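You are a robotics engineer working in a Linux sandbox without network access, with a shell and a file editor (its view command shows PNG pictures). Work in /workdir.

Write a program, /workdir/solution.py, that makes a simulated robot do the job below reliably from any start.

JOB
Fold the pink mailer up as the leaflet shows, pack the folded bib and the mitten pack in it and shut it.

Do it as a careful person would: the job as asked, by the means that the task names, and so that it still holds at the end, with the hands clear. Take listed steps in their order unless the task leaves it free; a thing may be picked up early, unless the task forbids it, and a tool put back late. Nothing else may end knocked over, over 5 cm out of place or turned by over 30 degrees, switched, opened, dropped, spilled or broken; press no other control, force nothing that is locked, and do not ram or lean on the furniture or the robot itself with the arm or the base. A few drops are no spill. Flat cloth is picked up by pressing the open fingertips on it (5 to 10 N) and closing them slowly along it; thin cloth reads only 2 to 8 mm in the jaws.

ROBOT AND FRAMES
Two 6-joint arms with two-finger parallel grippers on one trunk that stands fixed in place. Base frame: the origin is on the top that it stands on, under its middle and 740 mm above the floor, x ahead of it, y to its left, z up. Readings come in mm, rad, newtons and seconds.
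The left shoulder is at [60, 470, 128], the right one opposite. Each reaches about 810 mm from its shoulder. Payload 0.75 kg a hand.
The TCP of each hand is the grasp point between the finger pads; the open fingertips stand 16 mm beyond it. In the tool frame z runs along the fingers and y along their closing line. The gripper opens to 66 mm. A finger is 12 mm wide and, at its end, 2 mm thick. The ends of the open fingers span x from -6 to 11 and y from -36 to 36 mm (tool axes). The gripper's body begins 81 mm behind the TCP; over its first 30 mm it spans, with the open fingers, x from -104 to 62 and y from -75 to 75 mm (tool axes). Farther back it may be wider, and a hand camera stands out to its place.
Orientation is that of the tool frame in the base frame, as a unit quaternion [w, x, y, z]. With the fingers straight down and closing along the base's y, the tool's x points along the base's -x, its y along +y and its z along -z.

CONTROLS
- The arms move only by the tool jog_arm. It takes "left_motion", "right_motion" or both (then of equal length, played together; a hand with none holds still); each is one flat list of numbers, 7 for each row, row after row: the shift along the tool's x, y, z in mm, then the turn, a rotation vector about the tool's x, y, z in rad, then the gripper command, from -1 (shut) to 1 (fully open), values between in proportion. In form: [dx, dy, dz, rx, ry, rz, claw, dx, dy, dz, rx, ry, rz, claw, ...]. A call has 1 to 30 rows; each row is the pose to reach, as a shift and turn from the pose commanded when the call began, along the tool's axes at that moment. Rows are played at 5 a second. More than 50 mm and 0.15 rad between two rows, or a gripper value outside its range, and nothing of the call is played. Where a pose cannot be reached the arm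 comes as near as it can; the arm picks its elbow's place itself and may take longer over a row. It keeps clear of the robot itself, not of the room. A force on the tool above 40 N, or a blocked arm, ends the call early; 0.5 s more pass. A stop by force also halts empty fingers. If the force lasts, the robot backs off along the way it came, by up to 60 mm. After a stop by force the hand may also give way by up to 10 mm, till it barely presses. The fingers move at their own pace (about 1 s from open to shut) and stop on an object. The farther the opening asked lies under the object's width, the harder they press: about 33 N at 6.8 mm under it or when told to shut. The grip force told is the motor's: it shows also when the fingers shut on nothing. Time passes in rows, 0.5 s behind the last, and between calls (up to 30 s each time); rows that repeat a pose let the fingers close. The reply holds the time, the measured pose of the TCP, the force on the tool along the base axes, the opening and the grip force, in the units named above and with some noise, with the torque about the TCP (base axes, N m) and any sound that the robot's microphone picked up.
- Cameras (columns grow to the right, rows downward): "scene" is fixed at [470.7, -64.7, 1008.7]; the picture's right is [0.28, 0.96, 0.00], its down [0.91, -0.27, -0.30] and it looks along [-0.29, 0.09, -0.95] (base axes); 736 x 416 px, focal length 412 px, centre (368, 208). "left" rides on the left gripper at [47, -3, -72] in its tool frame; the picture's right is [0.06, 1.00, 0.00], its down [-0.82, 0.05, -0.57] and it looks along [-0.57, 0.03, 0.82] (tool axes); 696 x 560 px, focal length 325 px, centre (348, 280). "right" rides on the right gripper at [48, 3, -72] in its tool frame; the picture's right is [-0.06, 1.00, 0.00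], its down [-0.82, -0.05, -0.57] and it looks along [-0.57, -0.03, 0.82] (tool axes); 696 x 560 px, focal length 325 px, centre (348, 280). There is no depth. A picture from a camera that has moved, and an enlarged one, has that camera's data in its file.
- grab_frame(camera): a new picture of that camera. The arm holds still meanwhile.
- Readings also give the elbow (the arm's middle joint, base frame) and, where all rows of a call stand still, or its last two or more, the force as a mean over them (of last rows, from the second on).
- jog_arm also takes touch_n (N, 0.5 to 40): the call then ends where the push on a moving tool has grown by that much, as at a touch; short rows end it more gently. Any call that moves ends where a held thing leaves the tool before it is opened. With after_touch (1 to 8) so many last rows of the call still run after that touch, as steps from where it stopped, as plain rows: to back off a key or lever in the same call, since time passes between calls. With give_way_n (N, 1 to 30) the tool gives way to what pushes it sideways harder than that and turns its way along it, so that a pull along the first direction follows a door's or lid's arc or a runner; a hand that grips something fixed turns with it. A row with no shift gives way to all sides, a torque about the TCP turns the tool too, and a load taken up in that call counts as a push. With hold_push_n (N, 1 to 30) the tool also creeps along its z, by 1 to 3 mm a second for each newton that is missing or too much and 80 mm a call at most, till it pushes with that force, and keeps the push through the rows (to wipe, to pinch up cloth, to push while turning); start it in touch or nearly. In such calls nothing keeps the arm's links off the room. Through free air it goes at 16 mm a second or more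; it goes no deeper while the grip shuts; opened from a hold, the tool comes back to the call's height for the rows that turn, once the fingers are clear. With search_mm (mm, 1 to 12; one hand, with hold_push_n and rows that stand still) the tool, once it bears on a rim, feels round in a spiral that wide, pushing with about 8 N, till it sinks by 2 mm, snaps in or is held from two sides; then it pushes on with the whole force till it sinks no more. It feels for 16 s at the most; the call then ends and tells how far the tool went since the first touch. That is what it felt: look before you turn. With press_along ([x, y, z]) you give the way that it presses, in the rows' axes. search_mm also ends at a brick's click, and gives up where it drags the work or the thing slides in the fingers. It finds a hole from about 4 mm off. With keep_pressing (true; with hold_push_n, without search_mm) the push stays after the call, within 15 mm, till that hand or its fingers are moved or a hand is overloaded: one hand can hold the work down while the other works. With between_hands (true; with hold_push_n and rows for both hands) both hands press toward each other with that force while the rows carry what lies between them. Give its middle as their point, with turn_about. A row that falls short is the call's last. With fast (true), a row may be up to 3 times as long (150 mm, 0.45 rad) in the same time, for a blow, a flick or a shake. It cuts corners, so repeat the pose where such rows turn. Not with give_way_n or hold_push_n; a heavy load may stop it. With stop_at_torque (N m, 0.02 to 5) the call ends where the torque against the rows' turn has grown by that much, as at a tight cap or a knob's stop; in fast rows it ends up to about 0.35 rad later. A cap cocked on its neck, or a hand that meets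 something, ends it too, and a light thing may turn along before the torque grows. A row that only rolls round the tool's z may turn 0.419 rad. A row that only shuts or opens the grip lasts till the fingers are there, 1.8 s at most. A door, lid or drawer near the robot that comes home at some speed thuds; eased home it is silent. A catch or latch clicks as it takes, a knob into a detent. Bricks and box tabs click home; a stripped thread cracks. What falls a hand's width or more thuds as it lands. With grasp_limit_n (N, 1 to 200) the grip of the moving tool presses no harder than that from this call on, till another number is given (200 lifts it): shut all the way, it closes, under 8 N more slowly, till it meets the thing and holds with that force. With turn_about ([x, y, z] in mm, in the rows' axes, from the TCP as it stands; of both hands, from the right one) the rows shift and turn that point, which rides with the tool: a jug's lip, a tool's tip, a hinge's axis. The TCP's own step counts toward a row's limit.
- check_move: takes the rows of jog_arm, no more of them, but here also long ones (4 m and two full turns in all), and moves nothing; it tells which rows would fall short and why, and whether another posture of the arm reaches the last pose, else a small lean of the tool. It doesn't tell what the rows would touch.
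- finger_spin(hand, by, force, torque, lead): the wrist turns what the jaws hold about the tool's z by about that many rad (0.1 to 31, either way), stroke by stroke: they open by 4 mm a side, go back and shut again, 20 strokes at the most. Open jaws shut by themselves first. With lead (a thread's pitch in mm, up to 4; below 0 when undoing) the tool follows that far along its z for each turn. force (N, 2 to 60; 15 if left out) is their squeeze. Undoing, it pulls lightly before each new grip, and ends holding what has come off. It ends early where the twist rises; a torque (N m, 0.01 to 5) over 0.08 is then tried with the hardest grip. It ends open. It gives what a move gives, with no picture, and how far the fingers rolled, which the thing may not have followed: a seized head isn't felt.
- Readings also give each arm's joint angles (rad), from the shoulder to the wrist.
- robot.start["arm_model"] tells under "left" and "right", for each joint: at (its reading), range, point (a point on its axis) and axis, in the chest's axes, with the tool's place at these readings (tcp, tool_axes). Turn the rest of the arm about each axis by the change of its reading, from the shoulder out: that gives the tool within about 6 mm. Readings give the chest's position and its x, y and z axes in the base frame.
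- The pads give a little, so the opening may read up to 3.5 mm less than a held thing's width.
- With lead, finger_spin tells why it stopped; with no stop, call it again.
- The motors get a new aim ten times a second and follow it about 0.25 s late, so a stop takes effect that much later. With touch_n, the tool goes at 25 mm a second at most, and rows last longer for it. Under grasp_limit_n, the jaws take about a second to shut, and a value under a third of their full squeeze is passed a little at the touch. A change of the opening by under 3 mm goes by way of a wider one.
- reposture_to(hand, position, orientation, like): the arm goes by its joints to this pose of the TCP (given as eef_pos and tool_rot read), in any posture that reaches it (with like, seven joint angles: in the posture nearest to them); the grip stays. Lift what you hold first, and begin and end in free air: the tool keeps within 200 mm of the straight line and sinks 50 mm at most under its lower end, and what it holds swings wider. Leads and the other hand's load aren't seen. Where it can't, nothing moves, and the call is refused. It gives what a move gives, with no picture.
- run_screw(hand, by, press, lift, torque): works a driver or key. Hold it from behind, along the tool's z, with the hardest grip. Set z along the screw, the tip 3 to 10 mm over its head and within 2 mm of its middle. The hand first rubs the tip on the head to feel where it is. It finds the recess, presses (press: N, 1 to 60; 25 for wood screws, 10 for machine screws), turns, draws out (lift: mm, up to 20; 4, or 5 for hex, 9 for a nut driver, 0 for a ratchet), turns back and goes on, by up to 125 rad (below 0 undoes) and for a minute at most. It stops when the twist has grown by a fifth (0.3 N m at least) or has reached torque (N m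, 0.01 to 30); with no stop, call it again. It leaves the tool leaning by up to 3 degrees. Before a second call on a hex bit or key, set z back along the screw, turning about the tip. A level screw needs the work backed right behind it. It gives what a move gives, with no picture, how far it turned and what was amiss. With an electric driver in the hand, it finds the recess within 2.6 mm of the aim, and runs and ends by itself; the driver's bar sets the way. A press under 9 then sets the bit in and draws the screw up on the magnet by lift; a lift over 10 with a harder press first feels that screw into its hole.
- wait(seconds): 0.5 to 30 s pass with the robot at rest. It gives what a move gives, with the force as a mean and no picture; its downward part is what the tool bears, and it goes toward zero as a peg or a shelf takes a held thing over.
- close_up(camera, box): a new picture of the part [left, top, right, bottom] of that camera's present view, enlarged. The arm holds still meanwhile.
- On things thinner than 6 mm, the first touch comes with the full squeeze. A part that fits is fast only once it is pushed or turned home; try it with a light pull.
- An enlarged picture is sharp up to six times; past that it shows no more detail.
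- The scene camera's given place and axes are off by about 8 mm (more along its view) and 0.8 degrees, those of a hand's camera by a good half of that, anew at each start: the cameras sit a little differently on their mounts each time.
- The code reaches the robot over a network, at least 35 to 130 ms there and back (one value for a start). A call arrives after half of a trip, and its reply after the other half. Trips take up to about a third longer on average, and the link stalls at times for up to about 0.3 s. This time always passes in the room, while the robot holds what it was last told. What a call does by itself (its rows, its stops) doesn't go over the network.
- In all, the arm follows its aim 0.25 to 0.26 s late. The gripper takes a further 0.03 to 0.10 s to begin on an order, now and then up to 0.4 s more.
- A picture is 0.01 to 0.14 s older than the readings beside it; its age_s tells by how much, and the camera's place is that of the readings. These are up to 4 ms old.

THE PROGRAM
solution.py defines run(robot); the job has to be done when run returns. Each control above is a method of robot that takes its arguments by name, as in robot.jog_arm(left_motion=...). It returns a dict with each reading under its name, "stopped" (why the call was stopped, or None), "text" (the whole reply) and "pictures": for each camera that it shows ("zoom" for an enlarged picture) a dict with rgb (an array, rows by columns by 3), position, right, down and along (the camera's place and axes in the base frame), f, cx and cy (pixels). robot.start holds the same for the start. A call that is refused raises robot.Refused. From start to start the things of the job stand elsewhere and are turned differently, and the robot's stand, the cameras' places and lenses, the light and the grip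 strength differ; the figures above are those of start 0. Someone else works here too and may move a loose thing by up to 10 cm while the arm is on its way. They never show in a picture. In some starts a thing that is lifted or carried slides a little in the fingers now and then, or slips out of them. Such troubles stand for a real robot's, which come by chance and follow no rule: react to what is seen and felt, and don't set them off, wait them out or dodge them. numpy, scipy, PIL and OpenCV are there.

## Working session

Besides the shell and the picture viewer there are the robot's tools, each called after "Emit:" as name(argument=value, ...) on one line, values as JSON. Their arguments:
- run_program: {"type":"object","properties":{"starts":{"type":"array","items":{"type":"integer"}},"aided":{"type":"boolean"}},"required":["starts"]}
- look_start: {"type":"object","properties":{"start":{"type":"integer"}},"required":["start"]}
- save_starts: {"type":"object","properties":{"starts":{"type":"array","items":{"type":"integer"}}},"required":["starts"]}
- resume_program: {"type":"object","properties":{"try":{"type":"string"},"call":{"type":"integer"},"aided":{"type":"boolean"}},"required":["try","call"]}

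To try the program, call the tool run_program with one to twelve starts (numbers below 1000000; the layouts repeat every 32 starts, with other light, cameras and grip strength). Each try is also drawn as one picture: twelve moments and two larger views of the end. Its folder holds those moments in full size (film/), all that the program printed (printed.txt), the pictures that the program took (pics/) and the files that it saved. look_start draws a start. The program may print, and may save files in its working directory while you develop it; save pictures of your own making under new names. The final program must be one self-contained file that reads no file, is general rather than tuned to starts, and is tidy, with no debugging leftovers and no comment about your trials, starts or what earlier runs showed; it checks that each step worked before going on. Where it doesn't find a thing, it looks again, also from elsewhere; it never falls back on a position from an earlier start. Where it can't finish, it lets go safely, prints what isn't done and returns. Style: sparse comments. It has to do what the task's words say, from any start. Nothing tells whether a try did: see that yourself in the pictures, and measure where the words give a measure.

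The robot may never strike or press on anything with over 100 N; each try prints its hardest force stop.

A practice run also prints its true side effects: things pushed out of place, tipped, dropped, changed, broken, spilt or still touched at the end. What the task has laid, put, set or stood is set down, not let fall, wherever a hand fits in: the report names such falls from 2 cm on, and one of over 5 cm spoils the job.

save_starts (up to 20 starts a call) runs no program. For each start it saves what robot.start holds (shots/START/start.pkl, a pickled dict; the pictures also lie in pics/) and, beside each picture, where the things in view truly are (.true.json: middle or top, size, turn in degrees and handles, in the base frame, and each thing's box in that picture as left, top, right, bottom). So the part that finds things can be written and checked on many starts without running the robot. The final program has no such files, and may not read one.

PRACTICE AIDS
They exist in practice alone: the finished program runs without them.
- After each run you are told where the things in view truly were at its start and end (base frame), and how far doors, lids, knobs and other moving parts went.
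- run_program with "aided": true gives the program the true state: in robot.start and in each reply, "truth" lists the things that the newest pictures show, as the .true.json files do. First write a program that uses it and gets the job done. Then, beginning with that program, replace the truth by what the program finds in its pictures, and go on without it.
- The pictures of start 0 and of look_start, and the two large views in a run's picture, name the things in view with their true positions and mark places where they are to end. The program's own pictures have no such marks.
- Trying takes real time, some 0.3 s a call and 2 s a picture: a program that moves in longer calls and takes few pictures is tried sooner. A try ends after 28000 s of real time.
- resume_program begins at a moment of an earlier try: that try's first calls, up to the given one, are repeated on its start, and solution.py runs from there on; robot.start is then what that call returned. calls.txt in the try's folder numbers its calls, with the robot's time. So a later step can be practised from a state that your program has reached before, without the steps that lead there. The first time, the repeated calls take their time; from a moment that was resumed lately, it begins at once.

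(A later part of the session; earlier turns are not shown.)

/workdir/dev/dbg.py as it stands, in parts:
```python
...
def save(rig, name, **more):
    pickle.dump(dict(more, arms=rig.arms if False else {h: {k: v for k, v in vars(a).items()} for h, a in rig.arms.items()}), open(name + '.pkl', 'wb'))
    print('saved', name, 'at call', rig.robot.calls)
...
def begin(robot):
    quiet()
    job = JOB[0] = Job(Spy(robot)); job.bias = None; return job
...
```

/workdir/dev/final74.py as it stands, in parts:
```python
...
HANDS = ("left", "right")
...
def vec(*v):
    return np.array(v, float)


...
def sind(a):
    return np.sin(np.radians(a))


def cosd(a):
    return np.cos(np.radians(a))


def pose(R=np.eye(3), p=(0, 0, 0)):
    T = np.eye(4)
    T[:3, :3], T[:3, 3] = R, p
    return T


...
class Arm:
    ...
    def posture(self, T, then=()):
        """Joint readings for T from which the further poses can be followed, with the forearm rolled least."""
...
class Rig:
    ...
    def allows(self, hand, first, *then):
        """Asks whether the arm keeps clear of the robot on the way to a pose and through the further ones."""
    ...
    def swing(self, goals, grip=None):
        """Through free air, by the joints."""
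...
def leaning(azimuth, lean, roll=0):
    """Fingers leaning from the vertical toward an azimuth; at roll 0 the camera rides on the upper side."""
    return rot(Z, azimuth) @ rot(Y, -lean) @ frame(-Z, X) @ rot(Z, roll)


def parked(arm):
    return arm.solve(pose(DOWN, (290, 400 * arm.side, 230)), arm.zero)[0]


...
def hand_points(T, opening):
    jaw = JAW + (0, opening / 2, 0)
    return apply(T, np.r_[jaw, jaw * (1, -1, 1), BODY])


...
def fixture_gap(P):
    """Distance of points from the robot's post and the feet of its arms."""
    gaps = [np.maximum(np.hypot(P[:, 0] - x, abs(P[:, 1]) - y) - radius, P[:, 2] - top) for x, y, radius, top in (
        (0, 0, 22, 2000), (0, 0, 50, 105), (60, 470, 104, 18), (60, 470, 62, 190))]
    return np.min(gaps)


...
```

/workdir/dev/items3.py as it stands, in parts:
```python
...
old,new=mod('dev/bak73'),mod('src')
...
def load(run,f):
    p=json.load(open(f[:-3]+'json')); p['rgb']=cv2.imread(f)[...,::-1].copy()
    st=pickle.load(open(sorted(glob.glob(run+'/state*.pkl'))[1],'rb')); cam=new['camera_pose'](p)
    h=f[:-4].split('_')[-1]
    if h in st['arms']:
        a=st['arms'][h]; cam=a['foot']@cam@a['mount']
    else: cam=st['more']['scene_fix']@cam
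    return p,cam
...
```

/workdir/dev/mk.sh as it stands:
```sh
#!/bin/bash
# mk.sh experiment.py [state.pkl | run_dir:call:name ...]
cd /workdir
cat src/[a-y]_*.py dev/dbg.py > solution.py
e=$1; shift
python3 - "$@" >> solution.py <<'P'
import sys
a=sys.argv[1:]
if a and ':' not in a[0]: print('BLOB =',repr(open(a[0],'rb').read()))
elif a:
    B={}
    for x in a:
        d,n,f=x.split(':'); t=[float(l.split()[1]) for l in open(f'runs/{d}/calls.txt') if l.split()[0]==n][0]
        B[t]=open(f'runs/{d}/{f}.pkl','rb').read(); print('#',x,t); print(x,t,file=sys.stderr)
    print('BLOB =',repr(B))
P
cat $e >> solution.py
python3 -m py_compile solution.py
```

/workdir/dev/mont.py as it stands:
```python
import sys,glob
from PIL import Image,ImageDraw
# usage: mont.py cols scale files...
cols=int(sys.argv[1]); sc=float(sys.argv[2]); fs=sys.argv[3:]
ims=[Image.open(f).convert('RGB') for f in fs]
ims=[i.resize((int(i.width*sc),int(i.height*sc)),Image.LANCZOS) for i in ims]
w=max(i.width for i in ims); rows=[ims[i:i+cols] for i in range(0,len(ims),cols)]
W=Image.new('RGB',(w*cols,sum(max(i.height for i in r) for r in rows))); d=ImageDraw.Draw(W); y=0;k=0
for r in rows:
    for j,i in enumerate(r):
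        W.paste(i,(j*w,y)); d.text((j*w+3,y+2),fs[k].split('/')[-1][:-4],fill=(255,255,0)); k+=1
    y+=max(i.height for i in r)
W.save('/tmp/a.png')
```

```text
truly, at the end (base frame, mm): pink mailer middle [245.0, -27.0, 2.0], turned 124.0 degrees; pink mailer inside top [241.0, -29.0, 3.0], turned 124.0 degrees; mitten pack middle [10.0, 189.0, 9.0], turned -12.0 degrees; pink mailer left inner wall middle [350.0, -184.0, 2.0], turned to 0.0 degrees (shut 90.0, open 0.0); pink mailer left lid wing middle [160.0, -205.0, 2.0], turned to 0.0 degrees (shut 90.0, open 0.0); pink mailer left back ear middle [236.0, -164.0, 2.0], turned to 0.0 degrees (shut 90.0, open 0.0); pink mailer left wall top middle [331.0, -155.0, 2.0], turned to 0.0 degrees (shut 90.0, open 0.0); pink mailer left outer wall middle [312.0, -126.0, 2.0], turned to -0.0 degrees (shut 90.0, open 0.0); pink mailer right front ear middle [254.0, 110.0, 2.0], turned to -0.0 degrees (shut 90.0, open 0.0); pink mailer right inner wall middle [139.0, 130.0, 2.0], turned to 0.0 degrees (shut 90.0, open 0.0); pink mailer right wall top middle [158.0, 102.0, 2.0], turned to 0.0 degrees (shut 90.0, open 0.0); pink mailer lid middle [104.0, -121.0, 2.0], turned to -0.0 degrees (shut 90.0, open 0.0); pink mailer left front ear middle [375.0, -70.0, 2.0], turned to -0.0 degrees (shut 90.0, open 0.0); pink mailer right outer wall middle [178.0, 73.0, 2.0], turned to -0.0 degrees (shut 90.0, open 0.0); pink mailer tuck flap middle [38.0, -166.0, 2.0], turned to -0.0 degrees (shut 90.0, open 0.0); pink mailer back wall middle [174.0, -75.0, 2.0], turned to -0.0 degrees (shut 90.0, open 0.0)
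truly, parts that move: pink mailer front wall turns from 90 (shut) to 0 (open) degrees: 0 at the start, 0 to 0 on the way, 0 at the end; pink mailer left front ear turns from 90 (shut) to 0 (open) degrees: -0 at the start, -0 to -0 on the way, -0 at the end; pink mailer left outer wall turns from 90 (shut) to 0 (open) degrees: -0 at the start, -0 to -0 on the way, -0 at the end; pink mailer back wall turns from 90 (shut) to 0 (open) degrees: -0 at the start, -0 to -0 on the way, -0 at the end; pink mailer right front ear turns from 90 (shut) to 0 (open) degrees: -0 at the start, -0 to -0 on the way, -0 at the end; pink mailer right outer wall turns from 90 (shut) to 0 (open) degrees: -0 at the start, -0 to -0 on the way, -0 at the end; pink mailer left wall top turns from 90 (shut) to 0 (open) degrees: 0 at the start, 0 to 0 on the way, 0 at the end; pink mailer left back ear turns from 90 (shut) to 0 (open) degrees: 0 at the start, 0 to 0 on the way, 0 at the end
move the packs aside: the bib is out of reach
move the packs aside: the bib is out of reach
move the packs aside: the bib is out of reach
move the packs aside: the bib is out of reach
move the packs aside: the bib is out of reach
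move the packs aside: the bib is out of reach
Not done: move the packs aside, raise the front wall, raise the back wall, fold in the ears, lock the left side, lock the right side, pack the bib, pack the mitten pack, crease the flap and the left wing, crease the flap and the right wing, shut the lid

start 406: the program ran to its end; ended at 1026 s after 429 calls; force stops 0; side effects: none; picture: runs/075_start406/film.png
truly, at the start (base frame, mm): pink mailer middle [198.0, -5.0, 2.0], turned 76.0 degrees; folded bib middle [156.0, -318.0, 9.0], turned 104.0 degrees; pink mailer inside top [194.0, -4.0, 3.0], turned 76.0 degrees; mitten pack middle [189.0, 279.0, 9.0], turned 45.0 degrees; pink mailer left front ear middle [253.0, -131.0, 2.0], turned to -0.0 degrees (shut 90.0, open 0.0); pink mailer front wall middle [281.0, -26.0, 2.0], turned to 0.0 degrees (shut 90.0, open 0.0); pink mailer left outer wall middle [169.0, -121.0, 2.0], turned to -0.0 degrees (shut 90.0, open 0.0); pink mailer left wall top middle [160.0, -155.0, 2.0], turned to 0.0 degrees (shut 90.0, open 0.0); pink mailer left inner wall middle [151.0, -188.0, 2.0], turned to 0.0 degrees (shut 90.0, open 0.0); pink mailer right front ear middle [306.0, 80.0, 2.0], turned to -0.0 degrees (shut 90.0, open 0.0); pink mailer right wall top middle [236.0, 145.0, 2.0], turned to 0.0 degrees (shut 90.0, open 0.0); pink mailer right inner wall middle [245.0, 178.0, 2.0], turned to 0.0 degrees (shut 90.0, open 0.0); pink mailer right outer wall middle [228.0, 111.0, 2.0], turned to -0.0 degrees (shut 90.0, open 0.0); pink mailer left back ear middle [90.0, -90.0, 2.0], turned to 0.0 degrees (shut 90.0, open 0.0); pink mailer right back ear middle [143.0, 121.0, 2.0], turned to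 0.0 degrees (shut 90.0, open 0.0); pink mailer back wall middle [115.0, 16.0, 2.0], turned to -0.0 degrees (shut 90.0, open 0.0)
truly, at the end (base frame, mm): pink mailer middle [227.0, 24.0, 2.0], turned 97.0 degrees; folded bib middle [218.0, 21.0, 12.0], turned 96.0 degrees; pink mailer inside top [223.0, 24.0, 3.0], turned 97.0 degrees; mitten pack middle [218.0, 25.0, 29.0], turned 97.0 degrees; pink mailer right wall top middle [216.0, 109.0, 65.0], turned to 85.0 degrees (shut 90.0, open 0.0); pink mailer right front ear middle [246.0, 112.0, 32.0], turned to 89.5 degrees (shut 90.0, open 0.0); pink mailer right outer wall middle [215.0, 112.0, 33.0], turned to 89.6 degrees (shut 90.0, open 0.0); pink mailer right inner wall middle [216.0, 105.0, 34.0], turned to 94.3 degrees (shut 90.0, open 0.0); pink mailer right lid wing middle [216.0, 99.0, 39.0], turned to 94.1 degrees (shut 90.0, open 0.0); pink mailer left wall top middle [237.0, -60.0, 65.0], turned to 83.7 degrees (shut 90.0, open 0.0); pink mailer left outer wall middle [238.0, -64.0, 33.0], turned to 89.6 degrees (shut 90.0, open 0.0); pink mailer left front ear middle [268.0, -56.0, 32.0], turned to 89.5 degrees (shut 90.0, open 0.0); pink mailer left inner wall middle [237.0, -57.0, 34.0], turned to 95.6 degrees (shut 90.0, open 0.0); pink mailer left back ear middle [208.0, -64.0, 31.0], turned to 89.5 degrees (shut 90.0, open 0.0); pink mailer left lid wing middle [235.0, -51.0, 39.0], turned to 94.1 degrees (shut 90.0, open 0.0); pink mailer lid middle [226.0, 24.0, 62.0], turned to 91.3 degrees (shut 90.0, open 0.0)
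truly, parts that move: pink mailer left front ear turns from 90 (shut) to 0 (open) degrees: -0 at the start, -27.7 to 157.7 on the way, 89.5 at the end; pink mailer front wall turns from 90 (shut) to 0 (open) degrees: 0 at the start, 0 to 145.9 on the way, 89.1 at the end; pink mailer left outer wall turns from 90 (shut) to 0 (open) degrees: -0 at the start, -0 to 90.5 on the way, 89.6 at the end; pink mailer left wall top turns from 90 (shut) to 0 (open) degrees: 0 at the start, 0 to 83.9 on the way, 83.7 at the end; pink mailer left inner wall turns from 90 (shut) to 0 (open) degrees: 0 at the start, 0 to 106.7 on the way, 95.6 at the end; pink mailer right front ear turns from 90 (shut) to 0 (open) degrees: -0 at the start, -21 to 164.1 on the way, 89.5 at the end; pink mailer right wall top turns from 90 (shut) to 0 (open) degrees: 0 at the start, 0 to 85.3 on the way, 85 at the end; pink mailer right inner wall turns from 90 (shut) to 0 (open) degrees: 0 at the start, -0.1 to 109.7 on the way, 94.3 at the end
The mailer is packed and shut.

start 407: the program ran to its end; ended at 1030 s after 434 calls; force stops 0; side effects: none; picture: runs/075_start407/film.png
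truly, at the start (base frame, mm): pink mailer middle [183.0, -31.0, 2.0], turned 67.0 degrees; folded bib middle [277.0, -399.0, 9.0], turned -126.0 degrees; pink mailer inside top [179.0, -29.0, 3.0], turned 67.0 degrees; mitten pack middle [247.0, 270.0, 9.0], turned 30.0 degrees; pink mailer right front ear middle [303.0, 36.0, 2.0], turned to -0.0 degrees (shut 90.0, open 0.0); pink mailer right inner wall middle [257.0, 143.0, 2.0], turned to 0.0 degrees (shut 90.0, open 0.0); pink mailer right wall top middle [243.0, 111.0, 2.0], turned to 0.0 degrees (shut 90.0, open 0.0); pink mailer right outer wall middle [230.0, 79.0, 2.0], turned to -0.0 degrees (shut 90.0, open 0.0); pink mailer front wall middle [261.0, -64.0, 2.0], turned to 0.0 degrees (shut 90.0, open 0.0); pink mailer right back ear middle [148.0, 102.0, 2.0], turned to 0.0 degrees (shut 90.0, open 0.0); pink mailer left front ear middle [217.0, -164.0, 2.0], turned to -0.0 degrees (shut 90.0, open 0.0); pink mailer left outer wall middle [136.0, -141.0, 2.0], turned to -0.0 degrees (shut 90.0, open 0.0); pink mailer left wall top middle [122.0, -173.0, 2.0], turned to 0.0 degrees (shut 90.0, open 0.0); pink mailer back wall middle [104.0, 3.0, 2.0], turned to -0.0 degrees (shut 90.0, open 0.0); pink mailer left inner wall middle [108.0, -205.0, 2.0], turned to 0.0 degrees (shut 90.0, open 0.0); pink mailer right lid wing middle [66.0, 128.0, 2.0], turned to 0.0 degrees (shut 90.0, open 0.0)
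truly, at the end (base frame, mm): pink mailer middle [235.0, 25.0, 2.0], turned 97.0 degrees; folded bib middle [225.0, 22.0, 12.0], turned -83.0 degrees; pink mailer inside top [231.0, 25.0, 3.0], turned 97.0 degrees; mitten pack middle [223.0, 25.0, 29.0], turned -83.0 degrees; pink mailer right wall top middle [224.0, 110.0, 65.0], turned to 85.4 degrees (shut 90.0, open 0.0); pink mailer right front ear middle [255.0, 113.0, 32.0], turned to 89.5 degrees (shut 90.0, open 0.0); pink mailer right outer wall middle [224.0, 113.0, 33.0], turned to 89.6 degrees (shut 90.0, open 0.0); pink mailer right inner wall middle [225.0, 106.0, 34.0], turned to 93.9 degrees (shut 90.0, open 0.0); pink mailer right lid wing middle [224.0, 100.0, 39.0], turned to 93.6 degrees (shut 90.0, open 0.0); pink mailer left wall top middle [245.0, -59.0, 65.0], turned to 83.5 degrees (shut 90.0, open 0.0); pink mailer left outer wall middle [246.0, -63.0, 33.0], turned to 89.6 degrees (shut 90.0, open 0.0); pink mailer left front ear middle [275.0, -56.0, 32.0], turned to 89.5 degrees (shut 90.0, open 0.0); pink mailer left inner wall middle [245.0, -56.0, 34.0], turned to 95.8 degrees (shut 90.0, open 0.0); pink mailer left back ear middle [216.0, -63.0, 31.0], turned to 89.5 degrees (shut 90.0, open 0.0); pink mailer left lid wing middle [243.0, -51.0, 39.0], turned to 91.7 degrees (shut 90.0, open 0.0); pink mailer lid middle [234.0, 25.0, 62.0], turned to 91.3 degrees (shut 90.0, open 0.0)
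truly, parts that move: pink mailer right front ear turns from 90 (shut) to 0 (open) degrees: -0 at the start, -24.4 to 161.1 on the way, 89.5 at the end; pink mailer right inner wall turns from 90 (shut) to 0 (open) degrees: 0 at the start, -0.3 to 106.1 on the way, 93.9 at the end; pink mailer right wall top turns from 90 (shut) to 0 (open) degrees: 0 at the start, -0.3 to 85.6 on the way, 85.4 at the end; pink mailer right outer wall turns from 90 (shut) to 0 (open) degrees: -0 at the start, -0.1 to 90.5 on the way, 89.6 at the end; pink mailer front wall turns from 90 (shut) to 0 (open) degrees: 0 at the start, 0 to 147.2 on the way, 89.1 at the end; pink mailer right back ear turns from 90 (shut) to 0 (open) degrees: 0 at the start, -31.6 to 161.5 on the way, 89.5 at the end; pink mailer left front ear turns from 90 (shut) to 0 (open) degrees: -0 at the start, -29.8 to 158.8 on the way, 89.5 at the end; pink mailer left outer wall turns from 90 (shut) to 0 (open) degrees: -0 at the start, -0 to 90.4 on the way, 89.6 at the end
The mailer is packed and shut.

start 408: the program ran to its end; ended at 1031 s after 457 calls; force stops 0; side effects: none; picture: runs/075_start408/film.png
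truly, at the start (base frame, mm): pink mailer middle [247.0, -23.0, 2.0], turned 128.0 degrees; folded bib middle [24.0, -298.0, 9.0], turned -166.0 degrees; pink mailer inside top [243.0, -25.0, 3.0], turned 128.0 degrees; mitten pack middle [237.0, 209.0, 9.0], turned -78.0 degrees; pink mailer left inner wall middle [363.0, -172.0, 2.0], turned to 0.0 degrees (shut 90.0, open 0.0); pink mailer left wall top middle [342.0, -145.0, 2.0], turned to 0.0 degrees (shut 90.0, open 0.0); pink mailer front wall middle [314.0, 29.0, 2.0], turned to 0.0 degrees (shut 90.0, open 0.0); pink mailer right front ear middle [246.0, 114.0, 2.0], turned to -0.0 degrees (shut 90.0, open 0.0); pink mailer left outer wall middle [320.0, -118.0, 2.0], turned to -0.0 degrees (shut 90.0, open 0.0); pink mailer left back ear middle [247.0, -161.0, 2.0], turned to 0.0 degrees (shut 90.0, open 0.0); pink mailer left front ear middle [380.0, -57.0, 2.0], turned to -0.0 degrees (shut 90.0, open 0.0); pink mailer right outer wall middle [173.0, 72.0, 2.0], turned to -0.0 degrees (shut 90.0, open 0.0); pink mailer right wall top middle [151.0, 99.0, 2.0], turned to 0.0 degrees (shut 90.0, open 0.0); pink mailer left lid wing middle [174.0, -206.0, 2.0], turned to 0.0 degrees (shut 90.0, open 0.0); pink mailer right inner wall middle [130.0, 126.0, 2.0], turned to 0.0 degrees (shut 90.0, open 0.0); pink mailer back wall middle [179.0, -76.0, 2.0], turned to -0.0 degrees (shut 90.0, open 0.0)
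truly, at the end (base frame, mm): pink mailer middle [229.0, 26.0, 2.0], turned 97.0 degrees; folded bib middle [219.0, 22.0, 12.0], turned -83.0 degrees; pink mailer inside top [225.0, 25.0, 3.0], turned 97.0 degrees; mitten pack middle [219.0, 25.0, 29.0], turned -82.0 degrees; pink mailer right wall top middle [219.0, 110.0, 65.0], turned to 84.8 degrees (shut 90.0, open 0.0); pink mailer right front ear middle [249.0, 114.0, 32.0], turned to 89.7 degrees (shut 90.0, open 0.0); pink mailer right outer wall middle [218.0, 113.0, 33.0], turned to 89.6 degrees (shut 90.0, open 0.0); pink mailer right inner wall middle [219.0, 106.0, 34.0], turned to 94.5 degrees (shut 90.0, open 0.0); pink mailer right lid wing middle [219.0, 100.0, 39.0], turned to 94.6 degrees (shut 90.0, open 0.0); pink mailer left wall top middle [240.0, -59.0, 65.0], turned to 83.5 degrees (shut 90.0, open 0.0); pink mailer left outer wall middle [240.0, -62.0, 33.0], turned to 89.6 degrees (shut 90.0, open 0.0); pink mailer left front ear middle [270.0, -55.0, 32.0], turned to 89.5 degrees (shut 90.0, open 0.0); pink mailer left inner wall middle [239.0, -55.0, 34.0], turned to 95.8 degrees (shut 90.0, open 0.0); pink mailer left back ear middle [210.0, -63.0, 31.0], turned to 89.5 degrees (shut 90.0, open 0.0); pink mailer left lid wing middle [237.0, -49.0, 39.0], turned to 94.3 degrees (shut 90.0, open 0.0); pink mailer lid middle [229.0, 25.0, 62.0], turned to 91.3 degrees (shut 90.0, open 0.0)
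truly, parts that move: pink mailer left inner wall turns from 90 (shut) to 0 (open) degrees: 0 at the start, 0 to 109.1 on the way, 95.8 at the end; pink mailer left wall top turns from 90 (shut) to 0 (open) degrees: 0 at the start, 0 to 83.8 on the way, 83.5 at the end; pink mailer front wall turns from 90 (shut) to 0 (open) degrees: 0 at the start, -0.1 to 147 on the way, 89.1 at the end; pink mailer right front ear turns from 90 (shut) to 0 (open) degrees: -0 at the start, -29.8 to 159.7 on the way, 89.7 at the end; pink mailer left outer wall turns from 90 (shut) to 0 (open) degrees: -0 at the start, -0 to 90.5 on the way, 89.6 at the end; pink mailer left back ear turns from 90 (shut) to 0 (open) degrees: 0 at the start, -28.9 to 160.7 on the way, 89.5 at the end; pink mailer left front ear turns from 90 (shut) to 0 (open) degrees: -0 at the start, -24 to 161.7 on the way, 89.5 at the end; pink mailer right outer wall turns from 90 (shut) to 0 (open) degrees: -0 at the start, -0 to 90.5 on the way, 89.6 at the end
The mailer is packed and shut.

start 409: the program ran to its end; ended at 1026 s after 435 calls; force stops 0; side effects: none; picture: runs/075_start409/film.png
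truly, at the start (base frame, mm): pink mailer middle [213.0, 45.0, 2.0], turned 59.0 degrees; folded bib middle [118.0, -285.0, 9.0], turned -178.0 degrees; pink mailer inside top [209.0, 47.0, 3.0], turned 59.0 degrees; mitten pack middle [284.0, 393.0, 9.0], turned 161.0 degrees; pink mailer front wall middle [286.0, 1.0, 2.0], turned to 0.0 degrees (shut 90.0, open 0.0); pink mailer left front ear middle [230.0, -92.0, 2.0], turned to -0.0 degrees (shut 90.0, open 0.0); pink mailer right front ear middle [340.0, 96.0, 2.0], turned to -0.0 degrees (shut 90.0, open 0.0); pink mailer right inner wall middle [309.0, 207.0, 2.0], turned to 0.0 degrees (shut 90.0, open 0.0); pink mailer right wall top middle [291.0, 178.0, 2.0], turned to 0.0 degrees (shut 90.0, open 0.0); pink mailer left outer wall middle [152.0, -59.0, 2.0], turned to -0.0 degrees (shut 90.0, open 0.0); pink mailer right outer wall middle [274.0, 148.0, 2.0], turned to -0.0 degrees (shut 90.0, open 0.0); pink mailer left wall top middle [134.0, -89.0, 2.0], turned to 0.0 degrees (shut 90.0, open 0.0); pink mailer right back ear middle [195.0, 181.0, 2.0], turned to 0.0 degrees (shut 90.0, open 0.0); pink mailer left inner wall middle [116.0, -118.0, 2.0], turned to 0.0 degrees (shut 90.0, open 0.0); pink mailer back wall middle [139.0, 88.0, 2.0], turned to -0.0 degrees (shut 90.0, open 0.0); pink mailer left back ear middle [85.0, -6.0, 2.0], turned to 0.0 degrees (shut 90.0, open 0.0)
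truly, at the end (base frame, mm): pink mailer middle [231.0, 22.0, 2.0], turned 96.0 degrees; folded bib middle [221.0, 18.0, 12.0], turned -85.0 degrees; pink mailer inside top [227.0, 22.0, 3.0], turned 96.0 degrees; mitten pack middle [221.0, 22.0, 29.0], turned 96.0 degrees; pink mailer right wall top middle [221.0, 107.0, 65.0], turned to 87.0 degrees (shut 90.0, open 0.0); pink mailer right front ear middle [252.0, 110.0, 32.0], turned to 89.5 degrees (shut 90.0, open 0.0); pink mailer right outer wall middle [221.0, 110.0, 33.0], turned to 89.6 degrees (shut 90.0, open 0.0); pink mailer right inner wall middle [222.0, 103.0, 34.0], turned to 92.4 degrees (shut 90.0, open 0.0); pink mailer right lid wing middle [221.0, 97.0, 39.0], turned to 94.1 degrees (shut 90.0, open 0.0); pink mailer left wall top middle [240.0, -62.0, 65.0], turned to 83.6 degrees (shut 90.0, open 0.0); pink mailer left outer wall middle [240.0, -66.0, 33.0], turned to 89.6 degrees (shut 90.0, open 0.0); pink mailer left inner wall middle [239.0, -59.0, 34.0], turned to 95.8 degrees (shut 90.0, open 0.0); pink mailer left back ear middle [211.0, -65.0, 31.0], turned to 89.5 degrees (shut 90.0, open 0.0); pink mailer left lid wing middle [238.0, -54.0, 39.0], turned to 91.6 degrees (shut 90.0, open 0.0); pink mailer lid middle [230.0, 22.0, 62.0], turned to 91.3 degrees (shut 90.0, open 0.0); pink mailer front wall middle [285.0, 28.0, 33.0], turned to 89.1 degrees (shut 90.0, open 0.0)
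truly, parts that move: pink mailer front wall turns from 90 (shut) to 0 (open) degrees: 0 at the start, -0.2 to 147.3 on the way, 89.1 at the end; pink mailer left front ear turns from 90 (shut) to 0 (open) degrees: -0 at the start, -30.7 to 159.8 on the way, 89.5 at the end; pink mailer right front ear turns from 90 (shut) to 0 (open) degrees: -0 at the start, -24.8 to 159.7 on the way, 89.5 at the end; pink mailer right inner wall turns from 90 (shut) to 0 (open) degrees: 0 at the start, -0.2 to 108.7 on the way, 92.4 at the end; pink mailer right wall top turns from 90 (shut) to 0 (open) degrees: 0 at the start, -0.1 to 87.6 on the way, 87 at the end; pink mailer left outer wall turns from 90 (shut) to 0 (open) degrees: -0 at the start, -0 to 90.5 on the way, 89.6 at the end; pink mailer right outer wall turns from 90 (shut) to 0 (open) degrees: -0 at the start, -0 to 90.4 on the way, 89.6 at the end; pink mailer left wall top turns from 90 (shut) to 0 (open) degrees: 0 at the start, 0 to 83.8 on the way, 83.6 at the end
The mailer is packed and shut.

start 410: the program ran to its end; ended at 1041 s after 431 calls; force stops 0; side effects: none; picture: runs/075_start410/film.png
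truly, at the start (base frame, mm): pink mailer middle [204.0, 52.0, 2.0], turned 72.0 degrees; folded bib middle [150.0, -323.0, 9.0], turned -60.0 degrees; pink mailer inside top [200.0, 53.0, 3.0], turned 72.0 degrees; mitten pack middle [298.0, 346.0, 9.0], turned -174.0 degrees; pink mailer left front ear middle [250.0, -77.0, 2.0], turned to -0.0 degrees (shut 90.0, open 0.0); pink mailer front wall middle [285.0, 26.0, 2.0], turned to 0.0 degrees (shut 90.0, open 0.0); pink mailer left outer wall middle [167.0, -62.0, 2.0], turned to -0.0 degrees (shut 90.0, open 0.0); pink mailer left wall top middle [156.0, -95.0, 2.0], turned to 0.0 degrees (shut 90.0, open 0.0); pink mailer right wall top middle [252.0, 200.0, 2.0], turned to 0.0 degrees (shut 90.0, open 0.0); pink mailer right inner wall middle [262.0, 232.0, 2.0], turned to 0.0 degrees (shut 90.0, open 0.0); pink mailer right outer wall middle [241.0, 166.0, 2.0], turned to -0.0 degrees (shut 90.0, open 0.0); pink mailer left inner wall middle [145.0, -128.0, 2.0], turned to 0.0 degrees (shut 90.0, open 0.0); pink mailer right front ear middle [317.0, 130.0, 2.0], turned to -0.0 degrees (shut 90.0, open 0.0); pink mailer right back ear middle [157.0, 182.0, 2.0], turned to 0.0 degrees (shut 90.0, open 0.0); pink mailer left back ear middle [90.0, -25.0, 2.0], turned to 0.0 degrees (shut 90.0, open 0.0); pink mailer back wall middle [122.0, 79.0, 2.0], turned to -0.0 degrees (shut 90.0, open 0.0)
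truly, at the end (base frame, mm): pink mailer middle [233.0, 24.0, 2.0], turned 98.0 degrees; folded bib middle [225.0, 20.0, 12.0], turned -82.0 degrees; pink mailer inside top [229.0, 24.0, 3.0], turned 98.0 degrees; mitten pack middle [222.0, 24.0, 29.0], turned 98.0 degrees; pink mailer right wall top middle [222.0, 109.0, 65.0], turned to 85.2 degrees (shut 90.0, open 0.0); pink mailer right front ear middle [252.0, 113.0, 32.0], turned to 89.5 degrees (shut 90.0, open 0.0); pink mailer right outer wall middle [221.0, 112.0, 33.0], turned to 89.6 degrees (shut 90.0, open 0.0); pink mailer right inner wall middle [222.0, 105.0, 34.0], turned to 94.2 degrees (shut 90.0, open 0.0); pink mailer right lid wing middle [222.0, 98.0, 39.0], turned to 95.0 degrees (shut 90.0, open 0.0); pink mailer left wall top middle [245.0, -60.0, 65.0], turned to 83.4 degrees (shut 90.0, open 0.0); pink mailer left outer wall middle [245.0, -64.0, 33.0], turned to 89.6 degrees (shut 90.0, open 0.0); pink mailer left front ear middle [275.0, -56.0, 32.0], turned to 89.5 degrees (shut 90.0, open 0.0); pink mailer left back ear middle [216.0, -64.0, 31.0], turned to 89.5 degrees (shut 90.0, open 0.0); pink mailer left inner wall middle [244.0, -57.0, 34.0], turned to 95.9 degrees (shut 90.0, open 0.0); pink mailer left lid wing middle [243.0, -51.0, 39.0], turned to 92.3 degrees (shut 90.0, open 0.0); pink mailer lid middle [233.0, 24.0, 62.0], turned to 91.3 degrees (shut 90.0, open 0.0)
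truly, parts that move: pink mailer left front ear turns from 90 (shut) to 0 (open) degrees: -0 at the start, -26.7 to 157.8 on the way, 89.5 at the end; pink mailer front wall turns from 90 (shut) to 0 (open) degrees: 0 at the start, 0 to 145.4 on the way, 89.1 at the end; pink mailer left outer wall turns from 90 (shut) to 0 (open) degrees: -0 at the start, -0 to 90.3 on the way, 89.6 at the end; pink mailer left wall top turns from 90 (shut) to 0 (open) degrees: 0 at the start, 0 to 83.6 on the way, 83.4 at the end; pink mailer right wall top turns from 90 (shut) to 0 (open) degrees: 0 at the start, 0 to 85.5 on the way, 85.2 at the end; pink mailer right inner wall turns from 90 (shut) to 0 (open) degrees: 0 at the start, 0 to 109.2 on the way, 94.2 at the end; pink mailer right outer wall turns from 90 (shut) to 0 (open) degrees: -0 at the start, -0.1 to 90.5 on the way, 89.6 at the end; pink mailer left inner wall turns from 90 (shut) to 0 (open) degrees: 0 at the start, 0 to 108.3 on the way, 95.9 at the end
The mailer is packed and shut.

start 411: the program ran to its end; ended at 1036 s after 435 calls; force stops 0; side effects: none; picture: runs/075_start411/film.png
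truly, at the start (base frame, mm): pink mailer middle [214.0, -49.0, 2.0], turned 85.0 degrees; folded bib middle [210.0, -365.0, 9.0], turned -110.0 degrees; pink mailer inside top [210.0, -48.0, 3.0], turned 85.0 degrees; mitten pack middle [111.0, 327.0, 9.0], turned 41.0 degrees; pink mailer right front ear middle [308.0, 52.0, 2.0], turned to -0.0 degrees (shut 90.0, open 0.0); pink mailer left front ear middle [288.0, -165.0, 2.0], turned to -0.0 degrees (shut 90.0, open 0.0); pink mailer right outer wall middle [226.0, 71.0, 2.0], turned to -0.0 degrees (shut 90.0, open 0.0); pink mailer right wall top middle [229.0, 105.0, 2.0], turned to 0.0 degrees (shut 90.0, open 0.0); pink mailer right inner wall middle [232.0, 139.0, 2.0], turned to 0.0 degrees (shut 90.0, open 0.0); pink mailer front wall middle [299.0, -57.0, 2.0], turned to 0.0 degrees (shut 90.0, open 0.0); pink mailer left wall top middle [200.0, -203.0, 2.0], turned to 0.0 degrees (shut 90.0, open 0.0); pink mailer left inner wall middle [196.0, -237.0, 2.0], turned to 0.0 degrees (shut 90.0, open 0.0); pink mailer left outer wall middle [203.0, -168.0, 2.0], turned to -0.0 degrees (shut 90.0, open 0.0); pink mailer right back ear middle [141.0, 67.0, 2.0], turned to 0.0 degrees (shut 90.0, open 0.0); pink mailer back wall middle [129.0, -41.0, 2.0], turned to -0.0 degrees (shut 90.0, open 0.0); pink mailer left back ear middle [120.0, -149.0, 2.0], turned to 0.0 degrees (shut 90.0, open 0.0)
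truly, at the end (base frame, mm): pink mailer middle [237.0, 24.0, 2.0], turned 98.0 degrees; folded bib middle [228.0, 21.0, 12.0], turned -83.0 degrees; pink mailer inside top [233.0, 23.0, 3.0], turned 98.0 degrees; mitten pack middle [227.0, 24.0, 29.0], turned 97.0 degrees; pink mailer right wall top middle [226.0, 108.0, 65.0], turned to 84.8 degrees (shut 90.0, open 0.0); pink mailer right front ear middle [256.0, 112.0, 32.0], turned to 89.5 degrees (shut 90.0, open 0.0); pink mailer right outer wall middle [225.0, 112.0, 33.0], turned to 89.6 degrees (shut 90.0, open 0.0); pink mailer right inner wall middle [226.0, 105.0, 34.0], turned to 94.5 degrees (shut 90.0, open 0.0); pink mailer right lid wing middle [226.0, 98.0, 39.0], turned to 95.3 degrees (shut 90.0, open 0.0); pink mailer left wall top middle [249.0, -60.0, 65.0], turned to 83.7 degrees (shut 90.0, open 0.0); pink mailer left outer wall middle [249.0, -64.0, 33.0], turned to 89.6 degrees (shut 90.0, open 0.0); pink mailer left inner wall middle [248.0, -57.0, 34.0], turned to 95.6 degrees (shut 90.0, open 0.0); pink mailer left back ear middle [219.0, -64.0, 31.0], turned to 89.5 degrees (shut 90.0, open 0.0); pink mailer left lid wing middle [246.0, -51.0, 39.0], turned to 92.8 degrees (shut 90.0, open 0.0); pink mailer lid middle [237.0, 24.0, 62.0], turned to 91.3 degrees (shut 90.0, open 0.0); pink mailer front wall middle [291.0, 31.0, 33.0], turned to 89.1 degrees (shut 90.0, open 0.0)
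truly, parts that move: pink mailer right front ear turns from 90 (shut) to 0 (open) degrees: -0 at the start, -24.7 to 163 on the way, 89.5 at the end; pink mailer left front ear turns from 90 (shut) to 0 (open) degrees: -0 at the start, -30.3 to 160.2 on the way, 89.5 at the end; pink mailer right outer wall turns from 90 (shut) to 0 (open) degrees: -0 at the start, -0 to 90.5 on the way, 89.6 at the end; pink mailer right wall top turns from 90 (shut) to 0 (open) degrees: 0 at the start, 0 to 85.1 on the way, 84.8 at the end; pink mailer right inner wall turns from 90 (shut) to 0 (open) degrees: 0 at the start, 0 to 109.4 on the way, 94.5 at the end; pink mailer front wall turns from 90 (shut) to 0 (open) degrees: 0 at the start, 0 to 147.3 on the way, 89.1 at the end; pink mailer left wall top turns from 90 (shut) to 0 (open) degrees: 0 at the start, 0 to 83.9 on the way, 83.7 at the end; pink mailer left inner wall turns from 90 (shut) to 0 (open) degrees: 0 at the start, 0 to 108.3 on the way, 95.6 at the end
The mailer is packed and shut.
```

```bash
cd /workdir; ls runs/075_start405/pics/*.png | sed 's/.*\///' | tail -22 | tr '\n' ' '; sed -n 40,62p runs/075_start405/calls.txt | tr '\n' ';'; P=runs/075_start405/pics; python3 dev/mont.py 2 0.85 $(ls $P/*.png | sed -n 24,27p)
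```

```text
023_left.png 026_left.png 028_left.png 033_right.png 035_right.png 038_right.png 040_right.png 043_right.png 045_right.png 048_right.png 050_right.png 053_zoom.png 056_zoom.png 059_scene.png 061_scene.png 081_right.png 088_zoom.png 092_zoom.png 096_zoom.png 101_zoom.png 105_zoom.png 109_zoom.png 40 90.6 s jog_arm;41 92.2 s close_up;42 93.8 s jog_arm;43 95.4 s jog_arm;44 95.5 s close_up;45 97.3 s jog_arm;46 97.4 s grab_frame;47 99.6 s jog_arm;48 99.7 s grab_frame;49 100.5 s check_move;50 100.8 s check_move;51 101.0 s check_move;52 101.2 s check_move;53 101.4 s check_move;54 101.7 s check_move;55 101.8 s check_move;56 102.0 s check_move;57 102.2 s check_move;58 102.5 s check_move;59 102.7 s check_move;60 102.9 s check_move;61 105.7 s jog_arm;62 108.5 s jog_arm;
```

View /tmp/a.png

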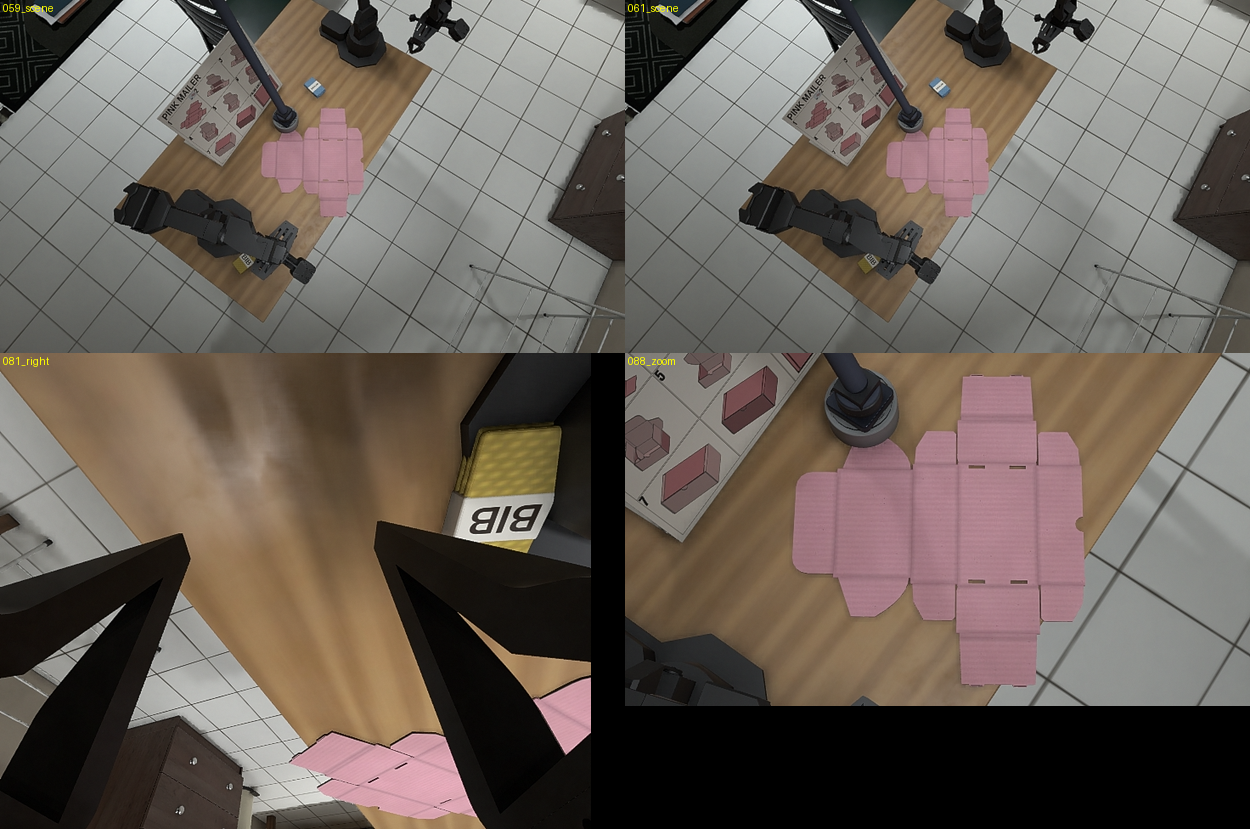

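View /workdir/runs/075_start401/film.png

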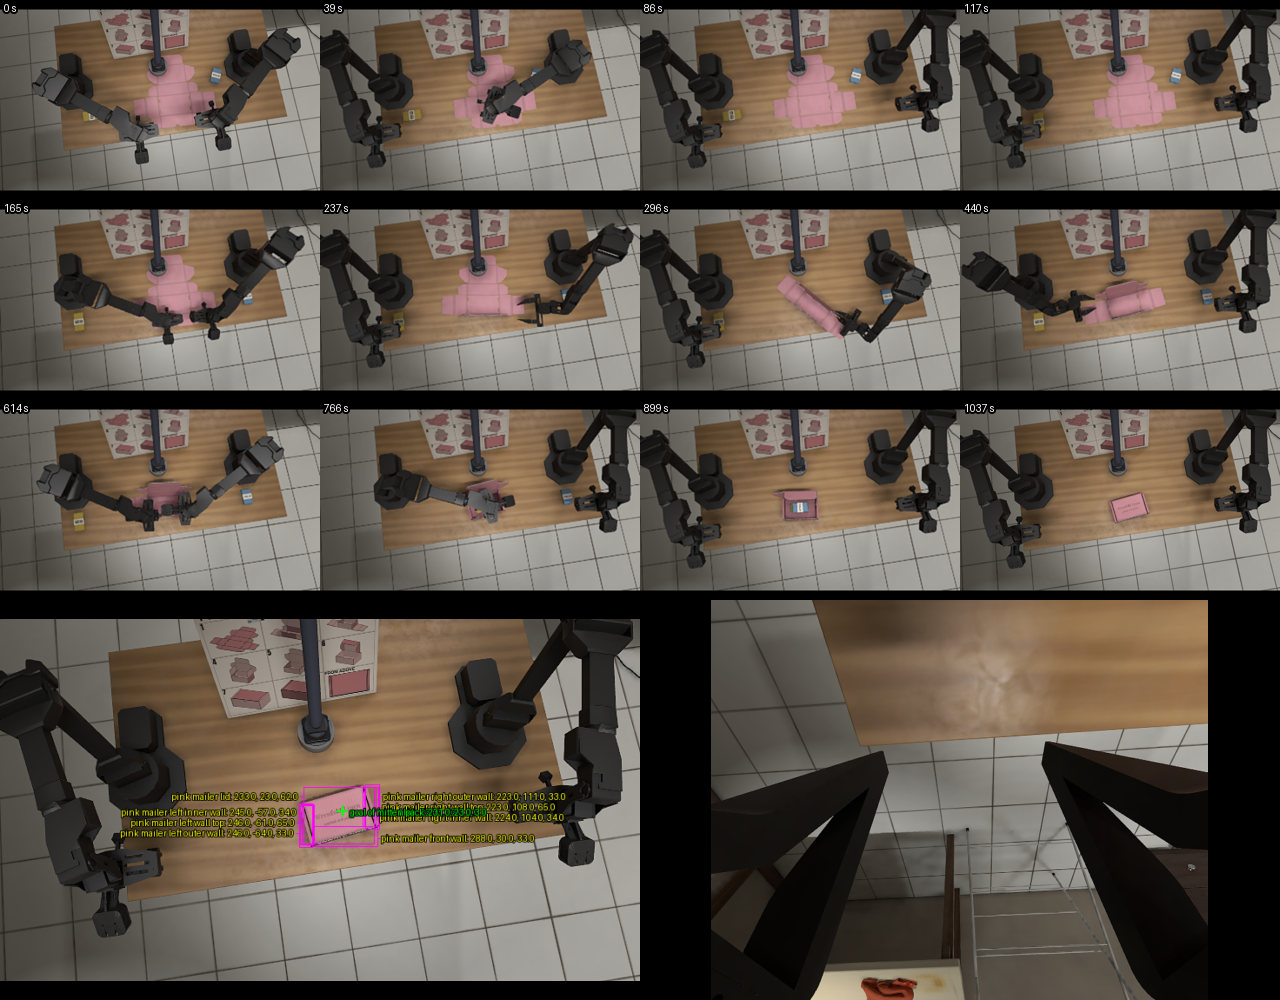

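```bash
cd /workdir; sed -n 60,76p runs/075_start405/calls.txt | tr '\n' ';'; ls runs/075_start405/film; cat runs/075_start405/pics/081_right.json; python3 - <<'P'
import sys; sys.path.insert(0,'dev')
from items3 import *
f='runs/075_start405/pics/081_right.png'
p=json.load(open(f[:-3]+'json')); p['rgb']=cv2.imread(f)[...,::-1].copy()
for fl in (0,10,18):
    P=new['find_pack'](p,new['camera_pose'](p),'bib',(200,-510),130,fl); print(fl,new['SC'],None if P is None else (P[:3,3].round(),new['yaw_of'](P)))
f='runs/075_start405/pics/059_scene.png'
p=json.load(open(f[:-3]+'json')); p['rgb']=cv2.imread(f)[...,::-1].copy()
P=new['find_pack'](p,new['camera_pose'](p),'bib'); print(new['SC'],P[:3,3].round(),new['yaw_of'](P))
P
python3 dev/mont.py 2 0.9 $(ls runs/075_start401/pics/*.png | tail -3 | sed -n '1p;3p') $(ls runs/075_start405/film/*.png | sed -n '8,11p')
```

```text
60 102.9 s check_move;61 105.7 s jog_arm;62 108.5 s jog_arm;63 115.0 s jog_arm;64 115.2 s check_move;65 119.4 s jog_arm;66 119.5 s grab_frame;67 120.7 s jog_arm;68 121.0 s check_move;69 121.2 s check_move;70 121.4 s check_move;71 125.0 s jog_arm;72 125.1 s close_up;73 125.5 s check_move;74 125.6 s check_move;75 125.8 s check_move;76 126.0 s close_up;00_0s.png
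01_6s.png
02_21s.png
03_33s.png
04_47s.png
05_63s.png
06_74s.png
07_91s.png
08_97s.png
09_106s.png
10_121s.png
11_130s.png
{"position": [241.0, -563.6, 173.7], "right": [-0.9211, 0.3891, -0.0121], "down": [0.318, 0.77, 0.5532], "along": [0.2246, 0.5057, -0.833], "f": 325.3, "cx": 348.0, "cy": 280.0, "age_s": 0.046}0 [0.4035235047340393] (array([ 153., -465.,    0.]), np.float64(68.25))
10 [0.3538360893726349] None
18 [0.3347056806087494] None
[0.4597134292125702] [ 213. -502.    0.] 72.0
```

View /tmp/a.png

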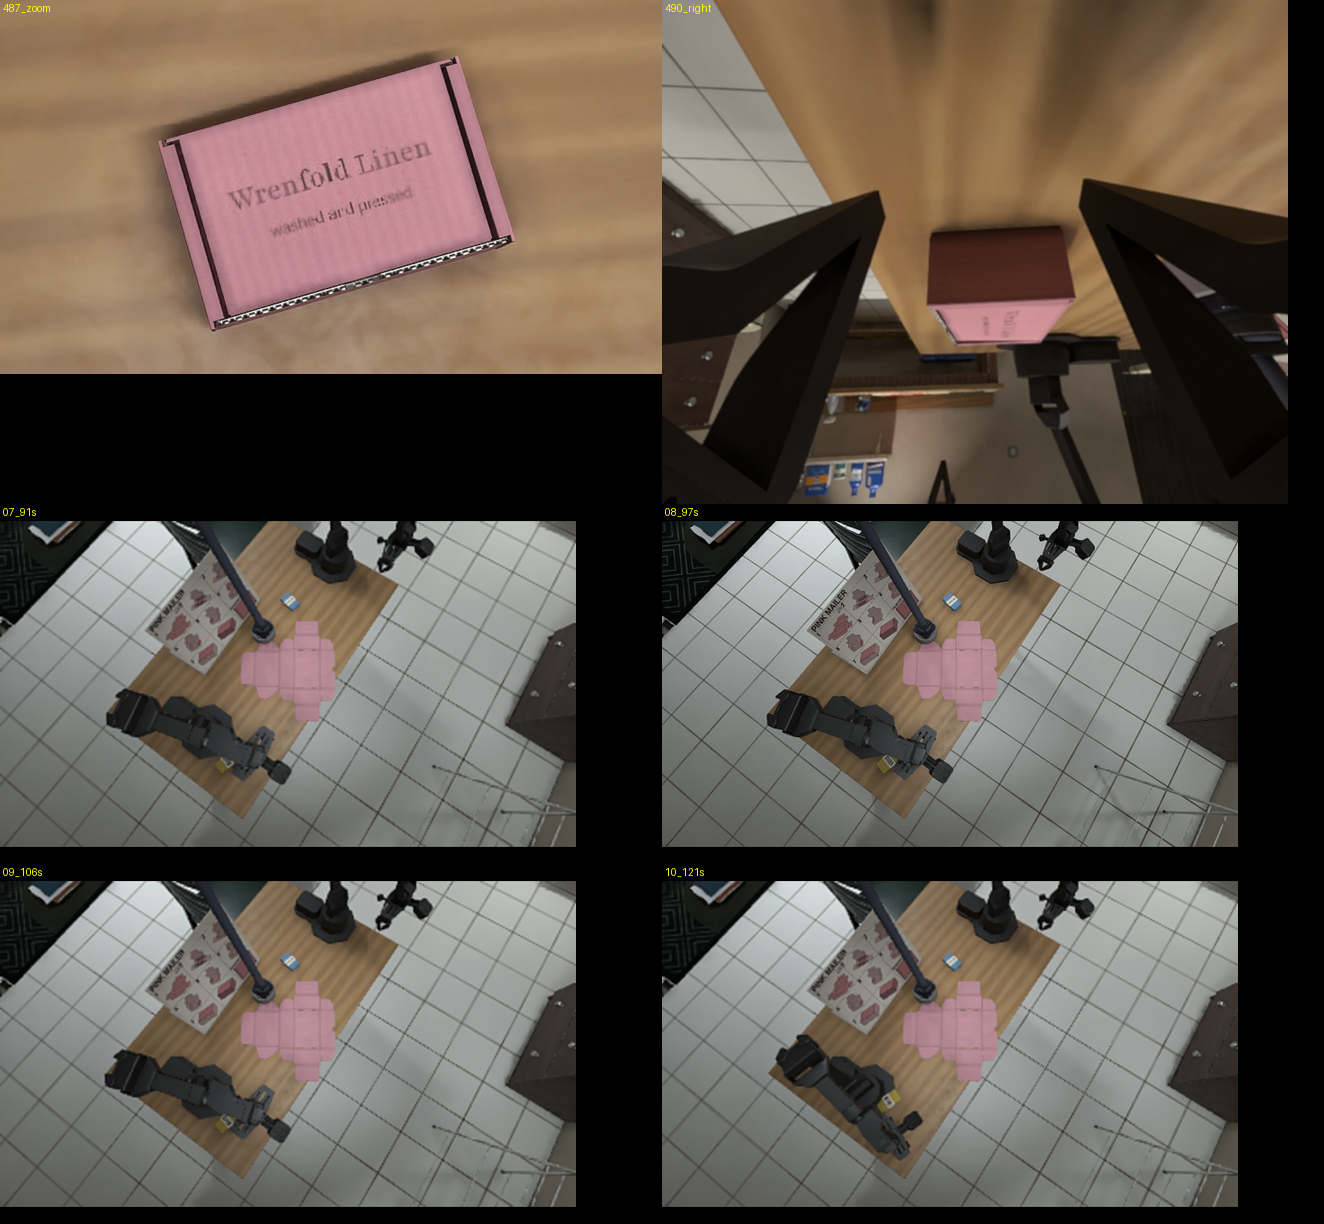

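```bash
cd /workdir; grep -n "def leaning" -A6 src/*.py; grep -n "def parked" -A6 src/*.py; cat > dev/x9.py <<'P'
def run(robot):
    job = begin(robot); rig = job.rig; arm = rig['right']
    rig.swing({hand: parked(rig[hand]) for hand in HANDS})
    print(np.round(arm.limits, 2).tolist())
    foot = np.r_[arm.points[0][:2], 0]
    for az in (0, 22, 80):
        out = vec(cosd(az), sind(az), 0)
        for lean, turn, roll in ((0, 0, 0), (12, 0, 0), (25, 0, 0), (25, 40, 0), (25, 0, 90), (35, 0, 0), (45, 0, 0), (35, 60, 0)):
            o = ''
            for r in (100, 110, 120, 130, 140, 150):
                T = pose(leaning(az + 180 + turn, lean, roll), foot + r * out + 18 * Z)
                try:
                    arm.posture(pose(p=60 * Z) @ T, [T]); k = 'ok' if rig.allows('right', pose(p=60 * Z) @ T, T) else 'self'
                    if k == 'self' and rig.allows('right', pose(p=60 * Z + 50 * out) @ T, T): k = 'ok2'
                except Failed:
                    k = 'kin'
                    if rig.allows('right', pose(p=30 * Z + 50 * out) @ T, T): k = 'ok3'
                o += f' {r}:{k}/{fixture_gap(hand_points(T, 0)):.0f}'
            print(az, lean, turn, roll, o)
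P
dev/mk.sh dev/x9.py; python3 -c "
from PIL import Image
i=Image.open('/workdir/runs/075_start405/pics/081_right.png').crop((480,20,696,260)).resize((648,720),Image.LANCZOS).point(lambda v:int(255*(v/255)**0.55))
j=Image.open('/workdir/runs/075_start405/film/10_121s.png').convert('RGB').crop((170,170,330,330)).resize((720,720),Image.LANCZOS).point(lambda v:int(255*(v/255)**0.6))
w=Image.new('RGB',(1368,720)); w.paste(i,(0,0)); w.paste(j,(648,0)); w.resize((1026,540)).save('/tmp/a.png')"
```

```text
src/d_calib.py:10:def leaning(azimuth, lean, roll=0):
src/d_calib.py-11-    """Fingers leaning from the vertical toward an azimuth; at roll 0 the camera rides on the upper side."""
src/d_calib.py-12-    return rot(Z, azimuth) @ rot(Y, -lean) @ frame(-Z, X) @ rot(Z, roll)
src/d_calib.py-13-
src/d_calib.py-14-
src/d_calib.py-15-def parked(arm):
src/d_calib.py-16-    return arm.solve(pose(DOWN, (290, 400 * arm.side, 230)), arm.zero)[0]
src/d_calib.py:15:def parked(arm):
src/d_calib.py-16-    return arm.solve(pose(DOWN, (290, 400 * arm.side, 230)), arm.zero)[0]
src/d_calib.py-17-
src/d_calib.py-18-
src/d_calib.py-19-def viewpoints(arm, blank, seed, count=8):
src/d_calib.py-20-    """Reachable views of the blank whose joint angles differ as much as they can."""
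src/d_calib.py-21-    rng, found = np.random.default_rng(seed), []
```

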